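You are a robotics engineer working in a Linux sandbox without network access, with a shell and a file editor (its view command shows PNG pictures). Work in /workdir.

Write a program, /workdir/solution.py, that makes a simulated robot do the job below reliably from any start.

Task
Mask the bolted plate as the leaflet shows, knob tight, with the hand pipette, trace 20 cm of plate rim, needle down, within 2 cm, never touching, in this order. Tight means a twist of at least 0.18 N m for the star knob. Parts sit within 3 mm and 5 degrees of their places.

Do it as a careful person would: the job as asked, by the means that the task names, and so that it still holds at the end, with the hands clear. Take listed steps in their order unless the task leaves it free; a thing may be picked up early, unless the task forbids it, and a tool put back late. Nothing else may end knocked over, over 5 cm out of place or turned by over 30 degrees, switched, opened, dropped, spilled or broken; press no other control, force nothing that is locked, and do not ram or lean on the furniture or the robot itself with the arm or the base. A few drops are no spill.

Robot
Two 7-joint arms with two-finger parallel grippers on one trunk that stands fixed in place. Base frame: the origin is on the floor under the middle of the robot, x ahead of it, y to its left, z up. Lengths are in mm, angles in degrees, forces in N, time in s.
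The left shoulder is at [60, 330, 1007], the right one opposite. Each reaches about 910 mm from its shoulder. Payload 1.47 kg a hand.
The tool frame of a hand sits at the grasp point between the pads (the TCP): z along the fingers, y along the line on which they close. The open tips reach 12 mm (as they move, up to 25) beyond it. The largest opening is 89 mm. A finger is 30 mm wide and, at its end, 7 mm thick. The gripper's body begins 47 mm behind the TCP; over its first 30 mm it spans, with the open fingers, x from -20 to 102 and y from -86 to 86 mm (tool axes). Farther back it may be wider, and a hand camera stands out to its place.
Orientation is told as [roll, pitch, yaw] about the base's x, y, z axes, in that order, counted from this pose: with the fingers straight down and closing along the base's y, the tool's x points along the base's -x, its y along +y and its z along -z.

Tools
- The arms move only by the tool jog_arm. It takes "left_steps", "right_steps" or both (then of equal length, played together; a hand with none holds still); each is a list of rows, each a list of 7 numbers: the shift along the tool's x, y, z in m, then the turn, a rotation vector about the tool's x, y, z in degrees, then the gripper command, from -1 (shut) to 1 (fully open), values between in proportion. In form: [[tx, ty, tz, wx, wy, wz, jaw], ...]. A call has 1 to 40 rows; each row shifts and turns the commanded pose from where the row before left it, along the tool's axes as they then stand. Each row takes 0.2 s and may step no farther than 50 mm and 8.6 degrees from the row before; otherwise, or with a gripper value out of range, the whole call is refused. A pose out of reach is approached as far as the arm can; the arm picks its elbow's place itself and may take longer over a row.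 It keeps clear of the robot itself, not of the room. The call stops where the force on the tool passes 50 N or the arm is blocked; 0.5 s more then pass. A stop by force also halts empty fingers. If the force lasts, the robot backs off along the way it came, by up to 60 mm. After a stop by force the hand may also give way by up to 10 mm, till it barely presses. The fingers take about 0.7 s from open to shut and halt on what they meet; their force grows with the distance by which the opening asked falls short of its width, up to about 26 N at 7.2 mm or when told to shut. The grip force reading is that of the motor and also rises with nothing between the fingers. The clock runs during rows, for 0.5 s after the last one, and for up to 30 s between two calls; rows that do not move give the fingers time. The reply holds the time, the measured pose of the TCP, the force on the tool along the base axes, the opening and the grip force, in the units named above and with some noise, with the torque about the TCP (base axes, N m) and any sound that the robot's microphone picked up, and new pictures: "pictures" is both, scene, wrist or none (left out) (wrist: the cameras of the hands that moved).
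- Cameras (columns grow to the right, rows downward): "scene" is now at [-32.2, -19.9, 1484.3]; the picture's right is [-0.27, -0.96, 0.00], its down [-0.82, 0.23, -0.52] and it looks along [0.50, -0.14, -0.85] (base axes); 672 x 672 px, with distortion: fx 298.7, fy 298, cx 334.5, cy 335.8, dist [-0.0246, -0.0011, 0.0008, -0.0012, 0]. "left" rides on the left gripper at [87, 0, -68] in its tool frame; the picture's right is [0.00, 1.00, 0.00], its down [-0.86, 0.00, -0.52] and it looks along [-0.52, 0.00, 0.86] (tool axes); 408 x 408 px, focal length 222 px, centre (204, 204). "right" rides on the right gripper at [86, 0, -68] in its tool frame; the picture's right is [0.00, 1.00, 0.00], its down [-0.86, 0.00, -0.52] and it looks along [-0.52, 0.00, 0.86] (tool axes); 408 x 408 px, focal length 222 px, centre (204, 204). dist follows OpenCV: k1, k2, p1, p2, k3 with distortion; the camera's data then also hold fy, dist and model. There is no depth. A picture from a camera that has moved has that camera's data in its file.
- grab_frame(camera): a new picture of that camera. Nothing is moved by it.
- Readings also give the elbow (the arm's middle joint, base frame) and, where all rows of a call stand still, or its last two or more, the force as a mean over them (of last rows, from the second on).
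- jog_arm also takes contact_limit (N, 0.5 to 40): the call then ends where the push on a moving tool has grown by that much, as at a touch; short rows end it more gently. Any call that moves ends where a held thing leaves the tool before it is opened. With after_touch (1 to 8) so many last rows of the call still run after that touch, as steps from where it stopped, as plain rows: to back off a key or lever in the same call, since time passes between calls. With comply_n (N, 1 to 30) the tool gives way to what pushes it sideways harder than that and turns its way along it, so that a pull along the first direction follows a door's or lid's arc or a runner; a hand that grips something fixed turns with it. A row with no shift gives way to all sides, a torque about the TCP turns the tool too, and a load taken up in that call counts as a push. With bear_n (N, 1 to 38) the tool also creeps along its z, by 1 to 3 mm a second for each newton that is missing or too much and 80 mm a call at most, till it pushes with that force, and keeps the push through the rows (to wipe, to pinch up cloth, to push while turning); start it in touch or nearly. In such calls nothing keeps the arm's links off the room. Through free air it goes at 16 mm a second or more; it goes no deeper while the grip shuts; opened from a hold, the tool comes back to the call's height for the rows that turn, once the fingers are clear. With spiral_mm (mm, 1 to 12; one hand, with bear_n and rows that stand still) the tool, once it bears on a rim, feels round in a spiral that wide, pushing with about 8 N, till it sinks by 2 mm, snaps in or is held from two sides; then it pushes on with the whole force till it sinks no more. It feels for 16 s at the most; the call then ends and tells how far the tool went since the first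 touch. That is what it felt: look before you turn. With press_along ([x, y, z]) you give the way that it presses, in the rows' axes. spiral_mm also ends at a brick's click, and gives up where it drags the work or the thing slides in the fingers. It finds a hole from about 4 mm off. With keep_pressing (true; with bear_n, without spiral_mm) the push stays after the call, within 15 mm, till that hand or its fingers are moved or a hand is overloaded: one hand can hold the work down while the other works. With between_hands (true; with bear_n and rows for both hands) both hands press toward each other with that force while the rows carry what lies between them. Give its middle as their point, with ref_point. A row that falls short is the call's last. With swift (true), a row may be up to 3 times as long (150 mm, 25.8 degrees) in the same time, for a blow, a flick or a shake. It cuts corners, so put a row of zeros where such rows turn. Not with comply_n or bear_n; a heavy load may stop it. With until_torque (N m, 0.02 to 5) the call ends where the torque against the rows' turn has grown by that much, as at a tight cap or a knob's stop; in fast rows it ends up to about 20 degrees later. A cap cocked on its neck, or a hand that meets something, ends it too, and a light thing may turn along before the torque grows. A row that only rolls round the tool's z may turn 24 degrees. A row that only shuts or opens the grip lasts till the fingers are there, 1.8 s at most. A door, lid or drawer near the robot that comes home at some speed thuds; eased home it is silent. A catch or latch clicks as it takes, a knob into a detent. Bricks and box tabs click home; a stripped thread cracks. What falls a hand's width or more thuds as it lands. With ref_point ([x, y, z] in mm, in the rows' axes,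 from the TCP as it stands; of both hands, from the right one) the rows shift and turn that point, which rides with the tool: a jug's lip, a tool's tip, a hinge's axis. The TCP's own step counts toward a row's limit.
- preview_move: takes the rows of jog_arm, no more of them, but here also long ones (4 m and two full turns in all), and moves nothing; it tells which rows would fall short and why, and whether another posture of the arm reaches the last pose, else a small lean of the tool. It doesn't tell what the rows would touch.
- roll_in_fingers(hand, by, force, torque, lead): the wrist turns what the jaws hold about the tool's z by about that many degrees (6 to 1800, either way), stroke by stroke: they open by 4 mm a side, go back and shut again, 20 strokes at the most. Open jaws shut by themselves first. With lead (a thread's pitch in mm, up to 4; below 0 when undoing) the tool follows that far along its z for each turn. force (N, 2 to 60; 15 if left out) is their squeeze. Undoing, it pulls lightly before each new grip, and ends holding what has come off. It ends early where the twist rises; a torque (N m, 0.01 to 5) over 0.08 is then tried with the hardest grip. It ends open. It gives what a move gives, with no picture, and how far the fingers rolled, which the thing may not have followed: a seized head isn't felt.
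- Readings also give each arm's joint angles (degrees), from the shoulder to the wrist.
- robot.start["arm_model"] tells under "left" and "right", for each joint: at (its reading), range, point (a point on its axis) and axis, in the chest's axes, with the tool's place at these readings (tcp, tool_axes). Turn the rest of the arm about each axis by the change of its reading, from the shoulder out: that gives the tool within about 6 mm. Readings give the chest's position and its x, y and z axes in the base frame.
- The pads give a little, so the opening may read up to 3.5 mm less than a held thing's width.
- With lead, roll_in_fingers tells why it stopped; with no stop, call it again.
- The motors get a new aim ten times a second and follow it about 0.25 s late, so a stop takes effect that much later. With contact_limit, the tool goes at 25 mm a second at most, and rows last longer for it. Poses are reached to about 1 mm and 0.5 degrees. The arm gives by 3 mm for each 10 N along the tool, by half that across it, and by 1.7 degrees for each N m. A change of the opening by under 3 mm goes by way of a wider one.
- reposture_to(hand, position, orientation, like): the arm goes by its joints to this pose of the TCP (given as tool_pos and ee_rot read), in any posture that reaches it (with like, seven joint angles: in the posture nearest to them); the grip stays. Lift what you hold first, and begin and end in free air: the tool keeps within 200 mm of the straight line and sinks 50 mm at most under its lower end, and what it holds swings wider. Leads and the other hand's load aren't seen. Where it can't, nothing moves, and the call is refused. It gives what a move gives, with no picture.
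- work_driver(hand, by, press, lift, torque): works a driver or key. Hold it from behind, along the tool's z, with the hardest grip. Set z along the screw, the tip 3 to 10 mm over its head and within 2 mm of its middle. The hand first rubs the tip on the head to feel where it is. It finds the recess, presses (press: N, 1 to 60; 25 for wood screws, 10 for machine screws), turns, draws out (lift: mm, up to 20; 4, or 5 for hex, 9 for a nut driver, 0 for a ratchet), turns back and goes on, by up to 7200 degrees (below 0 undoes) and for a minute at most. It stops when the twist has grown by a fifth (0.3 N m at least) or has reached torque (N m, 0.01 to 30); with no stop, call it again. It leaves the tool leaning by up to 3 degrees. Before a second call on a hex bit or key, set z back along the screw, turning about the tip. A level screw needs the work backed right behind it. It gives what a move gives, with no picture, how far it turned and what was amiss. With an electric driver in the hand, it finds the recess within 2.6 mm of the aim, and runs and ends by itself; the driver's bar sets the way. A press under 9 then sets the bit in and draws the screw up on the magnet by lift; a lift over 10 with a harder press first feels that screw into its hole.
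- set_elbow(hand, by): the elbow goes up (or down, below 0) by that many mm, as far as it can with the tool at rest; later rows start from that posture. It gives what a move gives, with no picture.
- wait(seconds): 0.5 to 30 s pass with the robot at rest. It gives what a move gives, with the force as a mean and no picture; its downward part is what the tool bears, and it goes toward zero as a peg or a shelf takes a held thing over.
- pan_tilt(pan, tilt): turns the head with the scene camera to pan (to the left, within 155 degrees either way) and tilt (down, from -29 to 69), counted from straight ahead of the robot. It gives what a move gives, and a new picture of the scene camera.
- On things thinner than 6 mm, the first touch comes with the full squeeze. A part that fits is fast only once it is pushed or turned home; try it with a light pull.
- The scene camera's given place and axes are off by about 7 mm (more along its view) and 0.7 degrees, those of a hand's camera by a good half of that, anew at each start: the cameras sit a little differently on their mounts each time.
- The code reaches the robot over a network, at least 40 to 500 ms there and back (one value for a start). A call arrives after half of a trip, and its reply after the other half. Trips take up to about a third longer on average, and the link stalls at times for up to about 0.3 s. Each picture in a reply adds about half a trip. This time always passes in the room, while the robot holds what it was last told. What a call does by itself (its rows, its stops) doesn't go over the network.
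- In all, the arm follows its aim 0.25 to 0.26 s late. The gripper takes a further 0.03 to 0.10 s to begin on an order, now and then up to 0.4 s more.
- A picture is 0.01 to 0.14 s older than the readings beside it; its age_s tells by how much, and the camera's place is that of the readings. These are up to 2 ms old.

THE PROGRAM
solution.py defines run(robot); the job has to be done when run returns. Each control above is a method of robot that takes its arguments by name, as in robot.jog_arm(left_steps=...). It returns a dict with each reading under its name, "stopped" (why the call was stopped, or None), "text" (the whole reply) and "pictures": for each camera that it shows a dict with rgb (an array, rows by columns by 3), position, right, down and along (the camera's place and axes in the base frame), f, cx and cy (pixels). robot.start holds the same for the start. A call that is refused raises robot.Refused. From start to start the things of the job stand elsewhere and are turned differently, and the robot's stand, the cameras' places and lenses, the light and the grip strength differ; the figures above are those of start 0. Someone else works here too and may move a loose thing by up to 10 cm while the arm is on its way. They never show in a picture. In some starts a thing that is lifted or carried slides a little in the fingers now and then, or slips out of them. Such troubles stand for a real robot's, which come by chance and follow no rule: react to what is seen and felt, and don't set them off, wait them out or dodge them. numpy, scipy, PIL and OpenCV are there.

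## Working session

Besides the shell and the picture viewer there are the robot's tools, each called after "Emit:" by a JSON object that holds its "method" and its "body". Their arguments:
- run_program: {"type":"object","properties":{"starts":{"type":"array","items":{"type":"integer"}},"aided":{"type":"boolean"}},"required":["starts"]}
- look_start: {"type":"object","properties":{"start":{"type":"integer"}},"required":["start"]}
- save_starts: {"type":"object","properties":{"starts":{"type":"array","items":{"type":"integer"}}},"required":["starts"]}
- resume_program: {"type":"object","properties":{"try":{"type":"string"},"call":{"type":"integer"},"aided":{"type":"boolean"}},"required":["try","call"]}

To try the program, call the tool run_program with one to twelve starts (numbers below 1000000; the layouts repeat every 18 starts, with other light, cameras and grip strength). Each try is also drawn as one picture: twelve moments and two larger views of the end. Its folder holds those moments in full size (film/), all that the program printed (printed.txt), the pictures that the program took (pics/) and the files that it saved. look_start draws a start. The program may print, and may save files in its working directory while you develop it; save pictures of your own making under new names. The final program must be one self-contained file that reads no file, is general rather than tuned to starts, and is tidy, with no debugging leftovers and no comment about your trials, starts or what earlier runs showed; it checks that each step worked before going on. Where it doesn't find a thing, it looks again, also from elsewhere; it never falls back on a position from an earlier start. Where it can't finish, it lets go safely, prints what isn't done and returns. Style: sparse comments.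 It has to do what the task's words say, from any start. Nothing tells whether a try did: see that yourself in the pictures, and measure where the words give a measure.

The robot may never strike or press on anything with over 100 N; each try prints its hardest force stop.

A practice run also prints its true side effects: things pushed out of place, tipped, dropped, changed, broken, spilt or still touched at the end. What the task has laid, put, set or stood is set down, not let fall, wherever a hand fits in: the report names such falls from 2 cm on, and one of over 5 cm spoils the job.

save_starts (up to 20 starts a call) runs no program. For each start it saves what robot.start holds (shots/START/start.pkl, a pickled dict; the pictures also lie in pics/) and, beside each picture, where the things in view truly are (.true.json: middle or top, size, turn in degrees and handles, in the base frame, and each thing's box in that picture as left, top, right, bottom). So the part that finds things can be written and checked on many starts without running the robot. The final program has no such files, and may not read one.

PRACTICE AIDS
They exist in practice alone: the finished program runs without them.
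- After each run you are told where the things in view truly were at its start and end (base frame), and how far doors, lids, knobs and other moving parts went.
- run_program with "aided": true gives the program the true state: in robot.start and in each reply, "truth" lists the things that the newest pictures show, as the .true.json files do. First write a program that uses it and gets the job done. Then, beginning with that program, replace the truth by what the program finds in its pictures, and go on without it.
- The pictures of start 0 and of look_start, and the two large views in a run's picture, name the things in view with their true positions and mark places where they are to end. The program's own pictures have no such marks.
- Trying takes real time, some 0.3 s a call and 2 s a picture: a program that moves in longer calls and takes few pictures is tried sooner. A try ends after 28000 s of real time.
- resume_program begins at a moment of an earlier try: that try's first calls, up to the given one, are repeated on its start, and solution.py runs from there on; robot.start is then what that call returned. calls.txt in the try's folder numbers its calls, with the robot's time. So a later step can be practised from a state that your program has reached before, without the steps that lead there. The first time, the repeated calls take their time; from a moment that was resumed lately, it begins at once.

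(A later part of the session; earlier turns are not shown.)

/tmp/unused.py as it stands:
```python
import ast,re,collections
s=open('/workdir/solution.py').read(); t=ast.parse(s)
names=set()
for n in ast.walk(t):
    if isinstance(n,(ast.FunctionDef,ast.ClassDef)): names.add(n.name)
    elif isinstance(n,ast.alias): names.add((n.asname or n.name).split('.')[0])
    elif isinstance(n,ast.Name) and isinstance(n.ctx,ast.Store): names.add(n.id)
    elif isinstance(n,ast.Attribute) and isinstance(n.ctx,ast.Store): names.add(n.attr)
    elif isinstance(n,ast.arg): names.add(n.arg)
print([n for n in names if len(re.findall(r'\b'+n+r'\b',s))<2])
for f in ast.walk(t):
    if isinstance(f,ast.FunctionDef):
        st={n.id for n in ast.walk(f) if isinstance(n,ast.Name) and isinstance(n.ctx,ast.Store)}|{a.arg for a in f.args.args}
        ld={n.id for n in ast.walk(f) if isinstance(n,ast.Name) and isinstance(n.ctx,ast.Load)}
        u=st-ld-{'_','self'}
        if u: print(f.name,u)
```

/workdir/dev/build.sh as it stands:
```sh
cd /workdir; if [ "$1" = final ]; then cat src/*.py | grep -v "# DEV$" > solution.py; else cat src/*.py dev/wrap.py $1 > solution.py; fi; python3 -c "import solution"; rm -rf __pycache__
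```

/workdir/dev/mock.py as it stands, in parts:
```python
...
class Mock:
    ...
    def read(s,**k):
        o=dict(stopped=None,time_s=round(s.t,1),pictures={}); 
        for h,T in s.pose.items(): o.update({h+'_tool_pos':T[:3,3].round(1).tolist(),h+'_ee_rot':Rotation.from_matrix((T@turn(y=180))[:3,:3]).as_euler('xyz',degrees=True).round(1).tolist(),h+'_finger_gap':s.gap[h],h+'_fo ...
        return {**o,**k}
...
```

```bash
cd /workdir && bash dev/build.sh final && wc -l solution.py && awk 'length>100' solution.py | head; python3 /tmp/unused.py; grep -n 'note(\|check(\|DEV' solution.py | head; python3 -c "import ast;ast.parse(open('solution.py').read())"; diff <(cat solution.py) dev/final_026.py | head -120
```

```text
1523 solution.py
[]
325c325
<                faces=(grid((-26.5, 53.5), (-15, 15), (16.9, 17)),), play=(2, 0.1, 1, 3, 2, 0))
---
>                faces=(grid((-26.5, 53.5), (-15, 15), (16.9, 17)),), play=(2, 0, 1, 0, 2, 0))
1133,1138c1133,1135
<         plans = []
<         for spin, lean in itertools.product(part.spins, part.leans):
<             pose = seat @ turn(z=spin) @ turn(x=lean)
<             cost = effort(arm, pose @ inv(grip), part.width + 10, obstacles) + (lean / 8) ** 2
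<             plans.append(Plan(cost, arm, pose))
<         return cheapest(plans)
---
>         seats = [seat @ turn(z=spin) for spin in part.spins]
>         return cheapest(Plan(effort(arm, pose @ inv(grip), part.width + 10, obstacles), arm, pose)
>                         for pose in seats)
1223c1220
<                 self.origins[part] = pose
---
>                 self.origins[part] = arm.source
1458d1454
<         self.gauge(arm)
```

```bash
cd /workdir && sed -n 1,520p solution.py
```

```text
"""Masks the seat plate as its leaflet shows, then traces its rim with the pipette.

Lengths are in mm, angles in degrees, and a pose is a 4 x 4 matrix in the base frame.
"""
import itertools
import re
from collections import namedtuple
from contextlib import suppress
from dataclasses import dataclass, replace
from functools import cached_property, lru_cache, partial

import cv2
import numpy as np
from numpy.linalg import inv, norm
from scipy.interpolate import CubicSpline, RBFInterpolator
from scipy.ndimage import gaussian_filter1d, map_coordinates
from scipy.optimize import least_squares
from scipy.spatial import ConvexHull, cKDTree
from scipy.spatial.transform import Rotation


class Trouble(Exception):
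    """A step did not work."""


class Astray(Trouble):
    """A part is not where it should be, and was last known near a point."""

    def __init__(self, part, point, why):
        super().__init__(f"the {part.name} {why}")
        self.part, self.point = part, point


# Geometry

def shift(x=0.0, y=0.0, z=0.0):
    pose = np.eye(4)
    pose[:3, 3] = x, y, z
    return pose


def turn(x=0.0, y=0.0, z=0.0):
    pose = np.eye(4)
    pose[:3, :3] = cv2.Rodrigues(np.radians([x, y, z], dtype=float))[0]
    return pose


def step(six):
    return shift(*six[:3]) @ turn(*six[3:])


def difference(a, b):
    """The shift and turn that lead from pose a to pose b, in the axes of a."""
    d = inv(a) @ b
    return np.r_[d[:3, 3], Rotation.from_matrix(d[:3, :3]).as_rotvec(degrees=True)]


def distance(a, b):
    return norm(a[:3, 3] - b[:3, 3])


def carry(pose, points):
    return np.asarray(points, float) @ pose[:3, :3].T + pose[:3, 3]


def swing(axis):
    """The least turn that takes z to this direction."""
    pivot = np.cross([0, 0, 1.0], axis)
    angle = np.degrees(np.arctan2(norm(pivot), axis[2]))
    return turn(*(pivot * angle / max(norm(pivot), 1e-9)))


def heading(vector):
    return np.degrees(np.arctan2(vector[1], vector[0]))


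def wrap(angle):
    return (angle + 180) % 360 - 180


def polar(radius, angle, z):
    radius, angle, z = np.broadcast_arrays(radius, np.radians(angle), z)
    return np.stack([radius * np.cos(angle), radius * np.sin(angle), z], -1)


def circle(radius, z, count):
    return polar(radius, np.arange(count) * 360 / count, z)


def drum(radius, bottom, top, top_radius=None, sides=32):
    return np.vstack([circle(radius, bottom, sides), circle(top_radius or radius, top, sides)])


def grid(xs, ys, zs):
    return np.array(list(itertools.product(xs, ys, zs)), float)


def skin(solids, spacing=5.0):
    """Points spread over the faces of convex solids."""
    points = []
    for solid in solids:
        for a, b, c in solid[ConvexHull(solid).simplices]:
            count = int(max(norm(b - a), norm(c - a), norm(c - b)) / spacing) + 2
            u, v = np.mgrid[0:1:count * 1j, 0:1:count * 1j].reshape(2, -1, 1)
            points.append(a + u * (b - a) + u * v * (c - b))
    points = np.vstack(points)
    return points[np.unique((points / spacing).round(), axis=0, return_index=True)[1]]


# The things

TABLE = 740.0
WORKSPACE = np.array([(120, -950), (1020, -950), (1020, 700), (120, 700)], float)
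HELD = turn(x=180)
TIPS = 24.0
TONES = {"brass": (0.5, 0.5, -1), "blue": (-0.5, -0.5, 1), "red": (1, -1.2, 0.2),
         "green": (-0.5, 1, -0.5), "black": (-0.1, -0.8, -0.1), "white": (0.7, 0, 0.3),
         "black or brass": (0, 0, -1)}

Hold = namedtuple("Hold", "grip width opening")


@dataclass(eq=False)
class Part:
    """A kind of thing, in its own axes, with z up as it rests."""
    name: str
    colour: str
    solids: list            # the convex pieces that have this colour
    inside: np.ndarray      # points that show this colour
    around: np.ndarray      # points that do not
    contrast: float
    yaws: tuple = (0,)
    rest: float = 0.0       # height of the origin over the table
    extras: tuple = ()      # pieces of other colours
    width: float = 0.0      # finger gap when it is held
    opening: float = 0.0
    grip_height: float = 0.0
    spins: tuple = tuple(range(0, 360, 15))
    leans: tuple = (0,)
    handle: tuple = ()      # height and width of a piece that leaves room for a second hand
    slants: tuple = ()      # further poses between the fingertips in which its top can be held
    tumbles: tuple = ()     # how it may lie after a fall, as turns about its z, y and x
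    faces: tuple = ()       # pieces that stand out against the rest when it is held
    play: tuple = (0.3, 0, 3, 0, 4, 0)  # how far a picture may move it between the fingers

    @cached_property
    def cloud(self):
        return skin([*self.solids, *self.extras])

    @cached_property
    def middle(self):
        return shift(z=(self.cloud[:, 2].min() + self.cloud[:, 2].max()) / 2)

    @property
    def holds(self):
        """Straight from above, or else slanted for a longer reach."""
        beyond = self.grip_height - TIPS
        return [Hold(shift(z=TIPS) @ turn(y=pitch) @ shift(z=beyond + 0.3 * abs(pitch)) @ HELD,
                     self.width, self.opening) for pitch in (0, 20, -20)]

    @property
    def hold(self):
        return self.holds[0]

    @property
    def makeshifts(self):
        """Holds aslant, by the edge of the pads or from end to end, for when it has fallen over."""
        if not self.handle:
            return []
        (height, width), length = self.handle, np.ptp(self.cloud[:, 2])
        grips = [(shift(z=-height), width), *((grip, self.width) for grip in self.slants)]
        for side in (1, -1):
            for edge, pitch in ((11, 40), (11, 60), (11, 76), (11, 90), (6, 104), (6, 120)):
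                grips.append((shift(side * edge) @ turn(y=side * pitch) @ shift(z=-height), width))
            grips.append((shift(-7) @ turn(x=side * 90) @ inv(self.middle), length))
        return [Hold(shift(z=TIPS - 3.5) @ grip @ turn(z=spin), span, span + 12)
                for grip, span in grips for spin in range(0, self.spins[1], 30)]


def upright(grip):
    return grip[2, 2] < -0.7


def passable(grip):
    """Whether the top of a part held so is free for the other hand."""
    return abs(grip[1, 2]) < 0.7 and grip[2, 2] > -0.1


def tumbles(tilts):
    return ((0, 0, 0), (0, 180, 0), *itertools.product(range(0, 360, 45), tilts, [0]))


def bung(colour, stem, flange):
    plug = np.vstack([drum(stem - 3, -10.7, -6, stem), circle(stem - 0.5, 0, 32)])
    solids = [drum(stem, 2, 21, stem - 0.25), drum(flange, 0, 2), plug]
    return Part(colour + " bung", colour, solids, circle(4, 10, 4), circle(23, 8, 8), 0.25,
                rest=16, width=2 * stem - 0.5, opening=2 * stem + 16, grip_height=29.5,
                handle=(1, 2 * flange - 0.5), tumbles=tumbles([104]))


def along_x(solid):
    return carry(turn(y=90), solid)


def ring_poses():
    rings = []
    for x, y, z, a, b in [(113.0, 0, 43.3, -0.433, 0), (104.0, 52.7, 43.5, -0.398, -0.129),
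                          (78.0, 97.7, 43.8, -0.291, -0.226), (132.1, 99.3, 65.2, -0.902, -0.447),
                          (13.8, 184.1, 66.5, -0.082, -0.425)]:
        rings += [shift(x, side * y, z) @ swing([a, side * b, 1]) for side in (1, -1)[:1 + (y > 0)]]
    return rings


def rim_profile():
    """Radius and height of the rim over the angle from the plate's back."""
    half = np.array([
        [0, 15, 30, 45, 60, 75, 90, 105, 120, 130, 140, 150, 160, 170, 180],
        [172.3, 178.4, 191.3, 204.1, 217.3, 229.2, 236.9, 239.8, 247.5, 249.5, 230.9, 199.1, 176.1,
         149.9, 143.1],
        [100.4, 97.7, 92.4, 87.9, 81.9, 77.3, 75.2, 72.8, 68.0, 60.2, 46.8, 32.2, 43.2, 61.2, 72.3],
    ]).T
    whole = np.vstack([half[:0:-1] * [-1, 1, 1], half])
    return CubicSpline(whole[:, 0], whole[:, 1:], bc_type="periodic")


def rim(angles, outward=0.0, upward=0.0):
    radius, height = RIM(angles).T
    return polar(radius + outward, angles, height + upward)


def bowl(points):
    radius, height = RIM(np.degrees(np.arctan2(points[:, 1], points[:, 0]))).T
    share = np.clip((norm(points[:, :2], axis=1) - 85) / (radius - 93), 0, 1)
    return 30 + (height + 3 - 30) * share ** 1.5


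def dish_profile():
    """Height of the plate's upper face over its x and y."""
    known = np.vstack([circle(85, 30, 18), rim(np.arange(0, 360, 15), -8, 4),
                       *(carry(ring, circle(24, -2, 10)) for ring in RINGS)])
    rest = RBFInterpolator(known[:, :2], known[:, 2] - bowl(known), kernel="linear")
    return lambda points: bowl(points) + rest(points[:, :2])


def plate_cloud():
    edge = rim(np.arange(0, 360, 1.2), 2.4)
    face = (np.linspace(0.1, 1, 45)[:, None, None] * edge[:, :2]).reshape(-1, 2)
    stud = carry(STUD, skin([drum(4, 30, STUD_TOP, sides=8)]))
    return np.vstack([np.c_[face, DISH(face)], edge, stud])


def hand_solids(gap):
    """The fingers, and the rest of the hand, as convex pieces in the tool frame."""
    half = gap / 2
    tip = np.sqrt(55 ** 2 - (half - 8.2) ** 2) - 30.1
    knee = [np.interp(gap, (0, 14, 30, 44, 89), values)
            for values in ((53, 59, 66, 72, 86), (-39, -41.5, -45.5, -50, -71))]
    blade = [(half, tip), (half + 7, tip), (half + 13, tip - 10), (half + 13, tip - 40),
             (half, tip - 40)]
    link = [(half + 4, tip - 40), (half + 16, tip - 45), knee, (50, -91), (20, -60)]
    fingers = [np.array([(x, side * y, z) for y, z in section for x in (-breadth, breadth)])
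               for section, breadth in ((blade, 15), (link, 7.5)) for side in (1, -1)]
    body = [grid((-35, 35), (-55, 55), (-47, -140)), grid((35, 112), (-16, 16), (-64, -100)),
            grid((-57, -32), (-25, 25), (-80, -122)), drum(45, -140, -290, sides=12)]
    return fingers, body


@lru_cache
def hand_clouds(gap):
    """Points on the finger blades, and on the rest of the hand."""
    fingers, body = hand_solids(gap)
    return skin(fingers[:2], 4), np.vstack([skin(fingers[2:]), skin(body, 12)])


STUD = shift(x=1.7)
STUD_TOP, DISC_SEAT, KNOB_SEAT = 71.3, 33.0, 55.0
THREAD_START, THREAD_PITCH = 63.0, 1.25
RINGS = ring_poses()
RIM = rim_profile()
DISH = dish_profile()
PLATE_CLOUD = plate_cloud()
PLATE_HULL = np.vstack([rim(np.arange(0, 360, 5), 5, 3), circle(120, 15, 12)])
BOARD = turn(y=27)
EASEL = np.vstack([carry(BOARD, grid([-12], (-222, 222), (0, 305))), grid([193], (-222, 222), [0])])
EASEL_CLOUD = skin([EASEL], 12)
RACK_PATCH = skin([drum(29, -9, -8)], 4)
NEEDLE_TIP = np.array([-151.5, 0, 0])
CONE = grid(range(-115, -44, 10), [0], [4])
BESIDE_CONE = grid(range(-115, -60, 8), (-26, 26), [-10])
BESIDE_GRIP = np.vstack([grid(range(-20, 46, 22), (-36, 36), [0]), grid([74], (-8, 8), [0])])

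PLATE = Part("plate", "brass", [carry(ring, drum(14, -1.7, 0)) for ring in RINGS],
             np.vstack([carry(ring, circle(10, 0, 4)) for ring in RINGS]),
             np.vstack([carry(ring, circle(23, 0, 4)) for ring in RINGS]), 0.12,
             yaws=tuple(range(0, 360, 5)))
LEAFLET = Part("leaflet", "white", [EASEL],
               carry(BOARD, np.vstack([grid([0], (-198, 198), range(20, 290, 50)),
                                       grid([0], range(-180, 181, 40), (12, 285))])),
               carry(BOARD, np.vstack([grid([0], (-222, 222), range(20, 290, 50)),
                                       grid([0], range(-180, 181, 40), (-14, 311))])), 0.2,
               yaws=tuple(range(-48, 49, 4)))
DISC = Part("disc", "blue", [drum(74, 0, 2, sides=96)], circle(64, 2, 16), circle(86, 2, 16), 0.4,
            extras=(drum(16, 2, 22),), width=31, opening=54, grip_height=30,
            tumbles=((0, 0, 0), *itertools.product(range(0, 360, 90), [22], [0])),
            play=(2, 0, 3, 0, 4, 0))
KNOB = Part("knob", "black",
            [drum(16.6, 12.4, 21.6), *(drum(6.66, 12.4, 21.6, sides=16) + lobe
                                       for lobe in circle(12.13, 0, 6))],
            circle(10, 18, 6), circle(30, 14, 10), 0.3, extras=(drum(9.5, 0, 12.4),),
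            width=33.6, opening=54, grip_height=33, spins=tuple(range(0, 360, 60)),
            slants=[shift(z=-3) @ turn(y=pitch) @ HELD @ shift(z=-16) for pitch in (44, -44)],
            handle=(4, 18.5), tumbles=((30, 0, 0), (30, 180, 0), *tumbles([52, 90])))
WHOLE_KNOB = replace(KNOB, colour="black or brass", solids=[*KNOB.solids, *KNOB.extras])
RED, GREEN = bung("red", 7, 11.4), bung("green", 8.5, 12.8)
PIPETTE = Part("pipette", "black",
               [np.vstack([grid((-26.5, 53.5), (-y, y), (-z, z))
                           for y, z in ((17, 12), (15.4, 15.4), (12, 17))])],
               grid(range(-20, 46, 13), (-12, 12), (-12, 12)), np.vstack([BESIDE_GRIP, CONE]),
               0.4, yaws=tuple(range(0, 360, 8)), rest=17,
               extras=(grid((-53, -26.5), (-17, 17), (-17, 17)), along_x(drum(10, -119, -53)),
                       along_x(drum(0.5, NEEDLE_TIP[0], -119, 5))),
               width=34, opening=50, grip_height=12, spins=(0,),
               leans=(0, -8, 8, -15, 15, -22, 22, -30, 30),
               tumbles=tuple(itertools.product([0], (0, -18, 18), (0, -35, 35))),
               faces=(grid((-26.5, 53.5), (-15, 15), (16.9, 17)),), play=(2, 0.1, 1, 3, 2, 0))
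COUNTS = {DISC: 1, PIPETTE: 1, KNOB: 1, RED: 5, GREEN: 4}


# Vision

Fit = namedtuple("Fit", "pose borne mount")


class View:
    """A picture with its camera, corrected by what is known of the camera's mount."""

    def __init__(self, picture, mount=np.eye(4)):
        self.picture, self.mount = picture, mount
        self.rgb = picture["rgb"].astype(np.float32)
        told = shift(*picture["position"])
        told[:3, :3] = np.transpose([picture[axis] for axis in ("right", "down", "along")])
        self.pose = told @ mount
        self.focal = np.array([picture["f"], picture.get("fy", picture["f"])])
        self.centre = np.array([picture["cx"], picture["cy"]]) - 0.5
        self.dist = np.array(picture.get("dist", np.zeros(5)), float)
        self.blind = np.zeros(self.rgb.shape[:2], np.float32)

    def covered(self, solid):
        pixels = self.project(solid).clip(-9000, 9000).round().astype(np.int32)
        return cv2.fillConvexPoly(np.zeros_like(self.blind), cv2.convexHull(pixels), 1.0)

    def without(self, solids, beyond=None):
        """The same view, blind where the solids cover it, and beyond one more."""
        view = View(self.picture, self.mount)
        masks = [self.blind, *map(self.covered, solids)]
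        view.blind = np.max(masks if beyond is None else masks + [1 - self.covered(beyond)], 0)
        return view

    def project(self, points, nudge=np.eye(4)):
        local = carry(inv(self.pose @ nudge), points)
        x, y = (local[..., i] / np.maximum(local[..., 2], 5.0) for i in (0, 1))
        k1, k2, p1, p2, k3 = self.dist
        r = np.minimum(x * x + y * y, 3.0)
        gain = 1 + r * (k1 + r * (k2 + r * k3))
        bent = (x * gain + 2 * p1 * x * y + p2 * (r + 2 * x * x),
                y * gain + 2 * p2 * x * y + p1 * (r + 2 * y * y))
        return np.stack(bent, -1) * self.focal + self.centre

    def shows(self, pixels):
        inside = ((pixels > 3) & (pixels < np.array(self.blind.shape[::-1]) - 4)).all(-1)
        return inside & (sample(self.blind, pixels) < 0.01)

    def tone(self, colour):
        tone = self.rgb @ np.array(TONES[colour], np.float32)
        if "black" in colour:  # lettering and glints are closed over
            return cv2.morphologyEx(tone, cv2.MORPH_CLOSE, np.ones((5, 5)))
        return tone

    def purity(self, colour):
        """Like tone, but its contrasts do not depend on the light."""
        if colour != "black" or self.blind.all():
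            return np.log(self.rgb + 12) @ np.array(TONES[colour], np.float32)
        darkness = -np.log(self.rgb.max(-1) + 12)
        return np.clip(darkness - np.median(darkness[self.blind == 0]), -0.4, 0.7)

    def share(self, pose, points):
        return self.shows(self.project(carry(pose, points))).mean()

    def contrast(self, colour, pose, inside, around):
        """How much more of a colour some points show than others; 0 if either are mostly hidden."""
        if min(self.share(pose, inside), self.share(pose, around)) < 0.4:
            return 0.0
        purity = self.purity(colour)
        places = [self.project(carry(pose, points)) for points in (inside, around)]
        inner, outer = (np.median(sample(purity, pixels[self.shows(pixels)])) for pixels in places)
        return inner - outer


def sample(image, pixels):
    return map_coordinates(image, [pixels[..., 1], pixels[..., 0]], order=1, mode="nearest")


def lattice(corners, cell, pad=0):
    low, span = np.min(corners, 0), np.ptp(corners, 0)
    axes = [low[i] + cell * np.arange(-pad, int(span[i] / cell) + pad + 1) for i in (0, 1)]
    return np.stack(np.meshgrid(*axes, [0.0], indexing="ij"), -1)[:, :, 0]


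def within(polygon, points):
    faces = ConvexHull(np.asarray(polygon)[:, :2]).equations
    return (points[..., :2] @ faces[:, :2].T + faces[:, 2] < 1e-6).all(-1)


def search(views, part, floor, region, count, purities=None):
    """The level poses in a convex region at which a part's colour stands out, the best first.

    floor is the height at which it rests, or a function that tells it for each place.
    """
    size = norm(part.around, axis=1).max()
    cell = np.clip(size / 50, 3, 8)
    pad = int(size / cell) + 2
    wide = lattice(region, cell, pad)
    wide[..., 2] = floor(wide) if callable(floor) else floor
    plan = wide[pad:-pad, pad:-pad]
    rows, columns = plan.shape[:2]
    purities = [cv2.GaussianBlur(purity, (0, 0), 0.8)
                for purity in purities or [view.purity(part.colour) for view in views]]

    @lru_cache(None)
    def layer(z):
        total = 0
        for view, purity in zip(views, purities):
            pixels = view.project(wide + [0, 0, z])
            seen = view.shows(pixels)
            total += np.float32([sample(purity, pixels) * seen, seen]) / len(views)
        return total

    def mean(probes):
        total = np.zeros((2, rows, columns), np.float32)
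        for x, y, z in probes:
            i, j = pad + round(x / cell), pad + round(y / cell)
            total += layer(2 * cell * round(z / cell / 2))[:, i:i + rows, j:j + columns]
        return total[0] / np.maximum(total[1], 1), total[1] / len(probes)

    best, yaws = np.zeros((2, rows, columns))
    for yaw in part.yaws:
        (inner, seen), (outer, framed) = (mean(carry(turn(z=yaw), probes))
                                          for probes in (part.inside, part.around))
        share = np.minimum(seen, framed)
        score = (inner - outer) * np.sqrt(share) * (share > 0.3)
        yaws[score > best] = yaw
        best = np.maximum(best, score)
    best *= within(region, plan)
    poses = []
    while len(poses) < count and best.max() > part.contrast:
        peak = np.unravel_index(best.argmax(), best.shape)
        poses.append(shift(*plan[peak]) @ turn(z=yaws[peak]))
        best[norm((plan - plan[peak])[..., :2], axis=-1) < 0.6 * size + 10] = 0
    return poses


def inset(polygon, margin):
    centre, sides, angle = cv2.minAreaRect(np.float32(polygon))
    return cv2.boxPoints((centre, np.subtract(sides, 2 * margin), angle)).astype(float)


def tabletop(view, plate):
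    """How much each pixel looks like the green table round the plate, from 0 to 1."""
    hues = cv2.blur(np.dstack([view.purity("green"), view.purity("blue")]), (3, 3))
    grey, around = (np.transpose([sample(hues[..., i], view.project(carry(plate, points)))
                                  for i in (0, 1)])
                    for points in (circle(70, 30, 40), circle(330, 0, 90)))
    table = np.median(around[np.argsort(around[:, 0])[-40:]], 0)
    tolerance = 0.5 * norm(table - np.median(grey, 0))
    return np.exp(-(norm(hues - table, axis=-1) / tolerance) ** 4).astype(np.float32)


def outline(view, solids, pose, spacing=2.5):
    """Points on the visible outline of convex solids, with their outward normals in the picture."""
    points, normals, owners, hulls = [], [], [], []
    for number, solid in enumerate(solids):
        pixels = view.project(carry(pose, solid))
        a = cv2.convexHull(pixels.astype(np.float32), returnPoints=False)[:, 0]
        b = np.roll(a, -1)
        sides = pixels[b] - pixels[a]
        lengths = norm(sides, axis=1) + 1e-9
        outward = sides[:, ::-1] * [1, -1] / lengths[:, None]
        ends = np.r_[0, np.cumsum(lengths)]
        along = np.arange(0, ends[-1], np.clip(spacing, ends[-1] / 200, ends[-1] / 16))
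        k = np.searchsorted(ends[:-1], along, "right") - 1
        share = ((along - ends[k]) / lengths[k])[:, None]
        points.append(solid[a[k]] * (1 - share) + solid[b[k]] * share)
        normals.append(outward[k])
        owners.append(np.full(len(k), number))
        hulls.append((outward, (outward * pixels[a]).sum(1)))
    points, normals, owners = np.vstack(points), np.vstack(normals), np.concatenate(owners)
    pixels = view.project(carry(pose, points))
    keep = view.shows(pixels) & view.shows(pixels + 2 * normals)
    for number, (outward, offsets) in enumerate(hulls):
        keep &= (owners == number) | (((pixels + normals) @ outward.T - offsets).max(1) > 0.5)
    return points[keep], normals[keep]


def edges(view, tone, solids, pose, reach):
    """Pairs outline points with the nearby places where the tone falls off."""
    points, normals = outline(view, solids, pose)
    pixels = view.project(carry(pose, points))
    offsets = np.arange(-reach - 2, reach + 2.01, 0.25)
    profile = sample(tone, pixels[:, None] + normals[:, None] * offsets[:, None])
    fall = -4 * gaussian_filter1d(profile, 3, axis=1, order=1, mode="nearest")
    peak = (fall * np.exp(-0.5 * (offsets / (reach + 1)) ** 2)).argmax(1)
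    strength = fall[np.arange(len(peak)), peak]
    near = abs(offsets - offsets[peak][:, None]) < 2.6
    weight = np.maximum(fall - 0.5 * strength[:, None], 0) * near + 1e-9
    found = (weight * offsets).sum(1) / weight.sum(1)
    good = (strength > 2.0) & (abs(found) <= reach)
    places = pixels + normals * found[:, None]
    return points[good], places[good], normals[good], len(points)
```

```bash
cd /workdir && sed -n 520,1060p solution.py
```

```text
def fit_outline(views, part, pose, freedom, slack=(0,) * 6, reaches=(8, 4, 2.5), faces=()):
    """Fits a part's pose to pictures, and tells what share of its outline they bear out.

    freedom is the likely error of the pose in its six own axes, slack that of the camera's mount.
    faces are pieces of the part that have outlines of their own.
    """
    scale = np.r_[freedom, slack].astype(float)
    free = np.flatnonzero(scale)
    shapes = [part.solids, *([face] for face in faces)]
    sights = [(view, view.tone(part.colour), shape) for view in views for shape in shapes]

    def poses(state):
        change = np.zeros(12)
        change[free] = state * scale[free]
        return pose @ part.middle @ step(change[:6]) @ inv(part.middle), step(change[6:])

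    def misses(state):
        trial, nudge = poses(state)
        return np.concatenate([
            ((view.project(carry(trial, points), nudge) - places) * normals).sum(1)
            for (view, _, _), (points, places, normals, _) in zip(sights, pairs)])

    def residuals(state):
        miss = misses(state) / (reach / 4)
        damped = np.arcsinh(miss) if reach > 4 else np.sign(miss) * np.sqrt(np.log1p(miss ** 2))
        return np.r_[damped * reach / 4, 0.5 * state]

    state = np.zeros(len(free))
    for reach in reaches:
        trial, nudge = poses(state)
        pairs = [edges(view, tone, shape, view.pose @ inv(view.pose @ nudge) @ trial, reach)
                 for view, tone, shape in sights]
        state = least_squares(residuals, state, max_nfev=20).x
    trial, nudge = poses(state)
    size = np.ptp(views[0].project(carry(trial, part.solids[0])), axis=0).max()
    hits = np.exp(-0.5 * (misses(state) / np.clip(size / 120, 1, 2.5)) ** 2).sum()
    return Fit(trial, hits / max(sum(pair[3] for pair in pairs), 12), nudge)


def fit_held(view, part, pose):
    """Fits the pose of a part between the fingers, where it may have slid down and tipped."""
    centre = pose @ part.middle
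    down = -pose[2, :3] * [1, 0, 1] - [0, 0, part is not PIPETTE]
    down /= max(norm(down), 0.1)

    def merit(fit):
        change = difference(centre, fit.pose @ part.middle)
        slide = max(change[:3] @ down, 0)
        return (fit.borne - 0.004 * slide - 0.015 * norm(change[:3] - slide * down)
                - 0.008 * abs(change[4]))

    fits = []
    for slide, tip in itertools.product((0, 4, 8, 12, 16), (0, -6, 6)):
        guess = centre @ shift(*slide * down) @ turn(y=tip) @ inv(part.middle)
        fits.append(fit_outline([view], part, guess, part.play, reaches=(7, 4, 2.5),
                                faces=part.faces))
        if merit(fits[-1]) > 0.8:
            break
    return max(fits, key=merit)


# The arms

OPEN, ALOFT, HOVER = 89.0, 1080.0, 55.0
FOREARM_REACH, WRIST_BACK, WRIST_OFFSET = 640.0, 247.0, 76.0


class Rig:
    """The robot, with its latest readings and all that it has heard."""

    def __init__(self, robot):
        self.robot = robot
        self.readings = dict(robot.start)
        self.sounds = []

    def call(self, tool, **arguments):
        try:
            reply = getattr(self.robot, tool)(**arguments)
        except self.robot.Refused as refusal:
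            raise Trouble(f"{tool} was refused: {refusal}") from refusal
        self.readings.update(reply)
        self.sounds += re.findall("snap|click|pop|crack|thud", str(reply.get("heard")))
        return reply

    @property
    def clicked(self):
        return self.sounds[-1:] in (["snap"], ["click"])

    @property
    def popped(self):
        return self.sounds[-1:] == ["pop"]

    def picture(self, camera):
        return self.call("grab_frame", camera=camera)["pictures"][camera]


class Arm:
    def __init__(self, rig, side):
        self.rig, self.side = rig, side
        self.sign = 1 if side == "left" else -1
        joint = rig.readings["arm_model"][side]["point"][0]
        self.shoulder = np.add(rig.readings["chest position"], joint)
        self.opening = self.gap
        self.mount = np.eye(4)
        self.plate = None
        self.load = self.grip = self.source = None
        self.clasp = 0.0

    def reading(self, name):
        return np.array(self.rig.readings[f"{self.side}_{name}"], float)

    @property
    def pose(self):
        pose = shift(*self.reading("tool_pos"))
        pose[:3, :3] = Rotation.from_euler("xyz", self.reading("ee_rot"), degrees=True).as_matrix()
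        return pose @ turn(y=180)

    @property
    def gap(self):
        return float(self.reading("finger_gap"))

    def stance(self, pose):
        """A pose as radius, bearing and height about the shoulder, lean, and twist of the wrist."""
        offset = pose[:3, 3] - self.shoulder
        lean = swing(-pose[:3, 2])
        twist = wrap(heading((inv(lean) @ pose)[:, 0]) - heading(offset))
        return np.r_[norm(offset[:2]), heading(offset), pose[2, 3],
                     difference(np.eye(4), lean)[3:5], twist]

    def pose_at(self, stance):
        radius, bearing, z, lean_x, lean_y, twist = stance
        place = shift(*polar(radius, bearing, z) + self.shoulder * [1, 1, 0])
        return place @ turn(lean_x, lean_y) @ turn(z=bearing + twist) @ HELD

    def stretch(self, pose):
        """The distance from the shoulder to the wrist."""
        flange = carry(pose, [0, 0, -WRIST_BACK]) - self.shoulder
        along = flange @ pose[:3, 2]
        return np.hypot(along, np.sqrt(flange @ flange - along ** 2) - WRIST_OFFSET)

    def strain(self, pose):
        """How awkward a pose is for the arm; infinite where it cannot take it."""
        stretch, (*_, lean_x, lean_y, twist) = self.stretch(pose), self.stance(pose)
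        if not 120 < stretch < FOREARM_REACH or abs(twist) > 148:
            return np.inf
        cramped = 220 + 1.5 * np.hypot(lean_x, lean_y)
        return (max(stretch - 540, cramped - stretch, 0) / 35) ** 2 + (twist / 95) ** 4

    def cloud(self, pose, loaded=True):
        load = [carry(self.grip, self.load.cloud)] if self.load and loaded else []
        return carry(pose, np.vstack([*hand_clouds(round(self.gap)), *load]))

    def bringing(self, pose):
        """The tool pose that puts the held thing at this pose."""
        return pose @ inv(self.grip)

    def height_over(self, seat):
        return (inv(seat) @ self.pose @ self.grip)[2, 3]

    def solids(self):
        fingers, body = hand_solids(self.gap)
        return [carry(self.pose, solid) for solid in fingers + body[:1]]

    def look(self):
        return View(self.rig.picture(self.side), self.mount).without(self.solids())

    def jog(self, moves, **options):
        jaw = float(np.clip(2 * self.opening / OPEN - 1, -1, 1))
        rows = [[*map(float, np.r_[np.divide(move[:3], 1000), move[3:]]), jaw] for move in moves]
        reply = self.rig.call("jog_arm", **{self.side + "_steps": rows}, **options)
        if self.load and (self.gap < 0.75 * self.clasp or "left the tool" in str(reply["stopped"])):
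            part, self.load = self.load, None
            raise Astray(part, self.pose[:3, 3], "slipped out of the fingers")
        return reply

    def follow(self, poses, stride=40.0, **options):
        """Goes through the poses, and tells why it stopped short, if it did."""
        moves = []
        for before, after in zip([self.pose, *poses], poses):
            whole = difference(before, after)
            count = int(max(norm(whole[:3]) / stride, norm(whole[3:]) / min(stride, 8))) + 1
            for n in range(count):
                moves.append(difference(step(whole * n / count), step(whole * (n + 1) / count)))
        for first in range(0, len(moves), 40):
            stopped = self.jog(moves[first:first + 40], **options)["stopped"]
            if stopped:
                return stopped
        return None

    def move(self, *poses, stride=40.0, **options):
        """Goes through free air."""
        stopped = self.follow(poses, stride, **options)
        if not stopped and distance(self.pose, poses[-1]) > 6:
            stopped = self.follow(poses[-1:], stride, **options)
        if stopped or distance(self.pose, poses[-1]) > 6:
            raise Trouble(f"the {self.side} hand fell short: {stopped or 'out of reach'}")

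    def close_in(self, pose):
        """Goes gently to a grasp, and tells whether it got there without a touch."""
        if self.follow([pose @ shift(z=-8), pose], 5, contact_limit=6):
            return False
        return distance(self.pose, pose) < 2 or not self.follow([pose], 2, contact_limit=6)

    def straighten(self):
        """Brings the elbow back over the arm, from where it strays, and unwinds the wrist."""
        rolls = abs(self.reading("joint angles")[::2])
        radius, bearing, z, _, _, twist = self.stance(self.pose)
        tangled = rolls[1] > 60 or rolls.max() > 168 or abs(twist) > 152
        if tangled and z < ALOFT:
            self.follow([shift(z=ALOFT - z) @ self.pose])
        if tangled or (rolls[1] > 20 and z > ALOFT - 10):
            goal = self.pose_at((np.clip(radius, 350, 500), bearing, ALOFT, 0, 0, 0))
            rotation = Rotation.from_matrix((goal @ turn(y=180))[:3, :3])
            with suppress(Trouble):
                self.rig.call("reposture_to", hand=self.side, position=goal[:3, 3].tolist(),
                              orientation=rotation.as_euler("xyz", degrees=True).tolist(),
                              like=[float(-self.sign * bearing), 0, 0, 110, 0, 75, 0])
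        elif rolls[1] > 35:
            self.rig.call("set_elbow", hand=self.side, by=150)

    def set_opening(self, opening):
        if opening != self.opening:
            self.opening = opening
            self.jog([np.zeros(6)])

    def clutch(self, part, hold):
        """Shuts the fingers, lightly at first, and tells whether they now hold the part."""
        self.set_opening(hold.width - 1)
        self.set_opening(0.0)
        if abs(self.gap / hold.width - 1) < 0.2:
            self.load, self.grip, self.clasp = part, hold.grip, self.gap
        else:
            self.set_opening(hold.opening)
        return self.load is part

    def back_off(self, by=HOVER):
        self.move(self.pose @ shift(z=-by), stride=12)

    def give_up(self, why):
        self.back_off()
        raise Trouble(why)

    def roll(self, by, **options):
        """Turns what is between the fingers on its thread; tells how far, and why it stopped."""
        rolled = 0.0
        for _ in range(4):
            reply = self.rig.call("roll_in_fingers", hand=self.side, by=by, **options)
            rolled += reply["fingers rolled"]
            if reply["stopped"]:
                break
        self.opening = self.gap
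        return rolled, reply["stopped"] or ""

    def release(self):
        if self.load:
            self.load = None
            self.set_opening(self.gap + 10)

    def sweep(self, start, end):
        """Poses that lead from one stance to another, round the shoulder."""
        trial = [self.pose_at(stance) for stance in np.linspace(start, end, 6)]
        moves = np.array([difference(*pair) for pair in zip(trial, trial[1:])])
        rows = 5 * (norm(moves.reshape(-1, 2, 3), axis=2) / (38, 7.6)).max()
        return [self.pose_at(stance) for stance in np.linspace(start, end, int(rows) + 2)]


# The bench

class Bench:
    """What is known of the table and the things on it."""

    def __init__(self):
        self.plate = self.leaflet = None
        self.top = WORKSPACE
        self.loose = {part: [] for part in COUNTS}
        self.fitted = []
        self.rack = []

    @property
    def height(self):
        return TABLE if self.plate is None else self.plate[2, 3]

    def find_fixtures(self, view):
        for pose in search([view], PLATE, TABLE, WORKSPACE, 3):
            fit = fit_outline([view], PLATE, pose, (8, 8, 0, 0, 0, 4), reaches=(3, 2))
            if fit.borne > 0.6:
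                self.plate = fit.pose
                self.find_furniture(view)
                return True
        return False

    def find_furniture(self, view):
        table = tabletop(view, self.plate)
        plan = lattice(WORKSPACE, 5) + [0, 0, self.height]
        pixels = view.project(plan)
        mask = np.uint8((sample(table, pixels) > 0.5) & view.shows(pixels))
        mask = cv2.morphologyEx(mask, cv2.MORPH_OPEN, np.ones((7, 7)))
        _, patches = cv2.connectedComponents(mask)
        points = plan[(patches > 0) & (np.bincount(patches.ravel())[patches] > 1500)][:, :2]
        if len(points) > 5000:
            self.top = inset(points, 5)
        light = np.log(view.rgb.mean(-1) + 12)
        paper = 1 - table + np.clip(light - np.median(light[table > 0.5]), 0, 0.7)
        view = view.without([carry(self.plate, PLATE_HULL)])
        behind = carry(self.plate, grid((120, 400), (-330, 330), [0]))[:, :2]
        found = search([view], LEAFLET, self.height, behind, 1, [paper])
        self.leaflet = found[0] if found else self.leaflet

    @property
    def things(self):
        return [(part, pose) for part, poses in self.loose.items() for pose in poses] + self.fitted

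    def obstacles(self, but=None):
        clouds = [carry(self.plate, PLATE_CLOUD), *self.rack]
        if self.leaflet is not None:
            clouds.append(carry(self.leaflet, EASEL_CLOUD))
        clouds += [carry(pose, part.cloud) for part, pose in self.things if pose is not but]
        return cKDTree(np.vstack(clouds))

    def on_table(self, view):
        """The view, blind to the leaflet and to all that lies beyond the table."""
        corners = np.c_[self.top, np.full(len(self.top), self.height)]
        border = np.linspace(corners, np.roll(corners, 1, 0), 20).reshape(-1, 3)
        return view.without([] if self.leaflet is None else [carry(self.leaflet, EASEL)], border)

    def spot(self, view, part, region, count):
        """The poses of the parts of one kind that rest in a region, the surest first."""
        fits = [refine(view, part, rough)
                for rough in search([view], part, self.height + part.rest, region, count + 3)
                if within(self.top, rough[:3, 3])]
        poses = []
        for fit in sorted(fits, key=lambda fit: -fit.borne):
            if credible(view, part, fit) and all(distance(fit.pose, pose) > 15 for pose in poses):
                poses.append(fit.pose)
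        return poses[:count]

    def notice(self, view, region):
        """Brings the loose things in a region up to date, and returns those that it sees."""
        view = self.on_table(view).without([carry(self.plate, PLATE_HULL)])
        seen = {}
        for part, total in COUNTS.items():
            count = total - sum(kind is part for kind, _ in self.fitted)
            seen[part] = self.spot(view, part, region, count) if count else []
            hidden = [pose for pose in self.loose[part]
                      if all(distance(pose, other) > 25 for other in seen[part])
                      and not (within(region, pose[:3, 3]) and view.share(pose, part.cloud) > 0.9)]
            self.loose[part] = (seen[part] + hidden)[:count]
            if part is PIPETTE:
                view = view.without([carry(pose, part.solids[0]) for pose in seen[part]])
        return seen

    def floor(self, points):
        """The height of the table, or of the plate where that covers it."""
        local = carry(inv(self.plate), points).reshape(-1, 3)
        covered = norm(local[:, :2], axis=1) < RIM(heading(local.T))[:, 0]
        return self.height + (covered * DISH(local)).reshape(points.shape[:-1])

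    def spot_fallen(self, views, part, region):
        """The pose of a part that lies anyhow in a region, on the table or on the plate."""
        known = [carry(pose, solid) for kind, pose in self.things if kind.colour == part.colour
                 for solid in kind.solids]
        views = [self.on_table(view).without(known) for view in views]
        rests = (part.rest,) if part in (DISC, PIPETTE) else (-6, 4, 18)
        shape = WHOLE_KNOB if part is KNOB else part
        roughs = [rough for rest in rests for kind in {part, shape}
                  for rough in search(views, kind, lambda at: self.floor(at) + rest, region, 2)]
        fits = []
        for rough, (z, y, x) in itertools.product(roughs, part.tumbles):
            pose = rough @ part.middle @ turn(z=z) @ turn(y=y) @ turn(x=x) @ inv(part.middle)
            fits.append(fit_outline(views, shape, pose, (5, 5, 5, 15, 15, 15), reaches=(8, 5, 2.5)))

        def shown(fit, colour, inside, around):
            return np.median([view.contrast(colour, fit.pose, inside, around) for view in views])

        def merit(fit):
            if (fit.borne < 0.3
                    or shown(fit, part.colour, part.inside, part.around) < part.contrast / 2):
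                return 0.0
            cloud = carry(fit.pose, part.cloud)
            on_plate = self.floor(fit.pose[:3, 3]) > self.height
            floor = self.floor(cloud) - 6 if on_plate else self.height - 3
            sunk = max((floor - cloud[:, 2]).max(), 0)
            hub = part is KNOB and shown(fit, "brass", circle(6, 0, 8), part.inside) > 0.4
            return fit.borne - 0.05 * sunk + 0.03 * fit.pose[2, 2] + 0.2 * hub

        best = max(fits, key=merit, default=None)
        return best.pose if best and merit(best) > 0.52 else None

    def forget(self, part, point):
        self.loose[part] = [pose for pose in self.loose[part] if norm(pose[:3, 3] - point) > 15]


def around(point, radius):
    return (circle(radius, 0, 8) + point)[:, :2]


def refine(view, part, pose, freedom=(6, 6, 0)):
    scale = view.focal[0] / distance(view.pose, pose)
    reaches = np.maximum(np.array([7, 3, 1.5]) * scale, 2.5)
    freedom = (*freedom, 0, 0, 10 * (part.colour == "black"))
    offsets = [(0, 0), (8, 0), (-8, 0), (0, 7), (0, -7)] if freedom[0] > 1 else [(0, 0)]
    fits = []
    for offset, yaw in itertools.product(offsets, (0, 20, -20) if part is KNOB else (0,)):
        guess = pose @ shift(*offset) @ turn(z=yaw)
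        fits.append(fit_outline([view], part, guess, freedom, reaches=reaches))
        if fits[-1].borne > 0.85:
            break
    return max(fits, key=lambda fit: fit.borne)


def credible(view, part, fit):
    if part is PIPETTE and view.contrast("white", fit.pose, CONE, BESIDE_CONE) < 0.2:
        return False
    contrast = view.contrast(part.colour, fit.pose, part.inside, part.around)
    return (fit.borne > (0.5 if part is PIPETTE else 0.65) and contrast > 0.7 * part.contrast
            and view.share(fit.pose, part.inside) > 0.7)


def clearance(obstacles, points, enough=25.0):
    return min(obstacles.query(points, distance_upper_bound=enough)[0].min(), enough)


# The job

Plan = namedtuple("Plan", "cost arm pose")
DETOUR = 20.0
KNOB_TWIST = 0.3
TRACE_LENGTH = 280.0
NEEDLE_OUT, NEEDLE_UP = 7.0, 8.5


def cheapest(plans):
    return min(plans, key=lambda plan: plan.cost, default=Plan(np.inf, None, None))


def effort(arm, pose, opening, obstacles):
    """The cost of coming in along the tool to a pose; infinite if the hand does not fit."""
    clouds = hand_clouds(round(opening))
    cost = arm.strain(pose) + arm.strain(pose @ shift(z=-HOVER))
    if cost == np.inf or carry(pose, clouds[1])[:, 2].min() < TABLE + 6:
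        return np.inf
    blades, rest = (min(clearance(obstacles, carry(pose @ shift(z=-back), points), enough)
                        for back in (0, 20, 45)) for points, enough in zip(clouds, (12, 20)))
    if blades < 2 or rest < 4:
        return np.inf
    return cost + (12 - blades) ** 2 / 15 + (20 - rest) ** 2 / 25


class Job:
    def __init__(self, robot):
        self.rig = Rig(robot)
        self.arms = [Arm(self.rig, side) for side in ("left", "right")]
        self.active = self.arms[1]
        self.bench = Bench()
        self.origins = {}
        self.strays = {}
        self.head_mount = np.eye(4)
        self.glances = itertools.cycle([(-45, 52), (15, 52), (-15, 40)])

    @property
    def ready(self):
        return [arm for arm in self.arms if arm.plate is not None]

    def other(self, arm):
        return self.arms[arm is self.arms[0]]

    # Getting about

    def fly(self, arm, goal, stride=40.0):
        """Goes up as far as needed, across and down to a pose."""
        arm.straighten()
        start, end = arm.stance(arm.pose), arm.stance(goal)
        obstacles = None if self.bench.plate is None else self.bench.obstacles()
        for height in self.bench.height + np.arange(0, 361, 20):
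            start[2], end[2] = max(start[2], height), max(end[2], height)
            poses = arm.sweep(start, end)
            if obstacles and all(clearance(obstacles, arm.cloud(pose), 30) == 30 for pose in poses):
                break
        arm.move(*poses, goal, stride=stride)

    def park(self, arm):
        parking = arm.pose_at((380, arm.sign * 65, ALOFT, 0, 0, 0))
        if distance(arm.pose, parking) > 30:
            self.fly(arm, parking)

    def travel(self, arm, goal, stride=40.0):
        self.park(self.other(arm))
        self.active = arm
        self.fly(arm, goal, stride)

    # Looking

    def overlook(self):
        for arm in self.arms:
            self.park(arm)
        view = View(self.rig.picture("scene"), self.head_mount)
        return view.without([solid for arm in self.arms for solid in arm.solids()])

    def viewpoint(self, arm, target, away, twist=0, outward=0, leftward=0):
        """A pose from which the hand's camera sees a point."""
        bearing = heading(target - arm.shoulder)
        obstacles, hand = self.bench.obstacles(), np.vstack(hand_clouds(OPEN))
        for extra, farther in itertools.product((0, -10, -20, -30), (0, 40, 80)):
            pose = (shift(*target) @ turn(z=bearing) @ turn(-leftward, outward + extra)
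                    @ turn(z=twist) @ shift(z=away + farther) @ HELD)
            if arm.strain(pose) < 6 and clearance(obstacles, carry(pose, hand), 40) == 40:
                return pose
        return None

    def tour(self, arm, target, away, angles):
        """Pictures of a point from several sides; none if most of these are out of reach."""
        stations = [self.viewpoint(arm, target, away, *angle) for angle in angles]
        stations = [pose for pose in stations if pose is not None]
        views = []
        for pose in stations if len(stations) > 0.6 * len(angles) else ():
            self.travel(arm, pose)
            arm.set_opening(OPEN)
            views.append(arm.look())
        return views

    def calibrate(self, arm):
        """Measures the plate, and the mount of a hand's camera, from several sides."""
        views = self.tour(arm, carry(self.bench.plate, [70, 0, 45]), 135,
                          ((-110, 0, 0), (-50, -25, 0), (0, 0, 22), (50, 0, -22), (110, 0, 0)))
        if not views:
            return
        region = around(self.bench.plate[:3, 3], 70)
        for plate in search(views[:1], PLATE, self.bench.height, region, 2):
            fit = fit_outline(views, PLATE, plate, (10, 10, 3, 0, 0, 4), (4, 4, 4, 0.5, 0.5, 0.5),
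                              reaches=(12, 8, 5, 3, 2))
            if fit.borne > 0.6:
                arm.mount = arm.mount @ fit.mount
                arm.plate = self.bench.plate = fit.pose
                return

    def survey(self):
        view = self.overlook()
        if not self.bench.find_fixtures(view):
            pan, tilt = next(self.glances)
            self.rig.call("pan_tilt", pan=pan, tilt=tilt)
```

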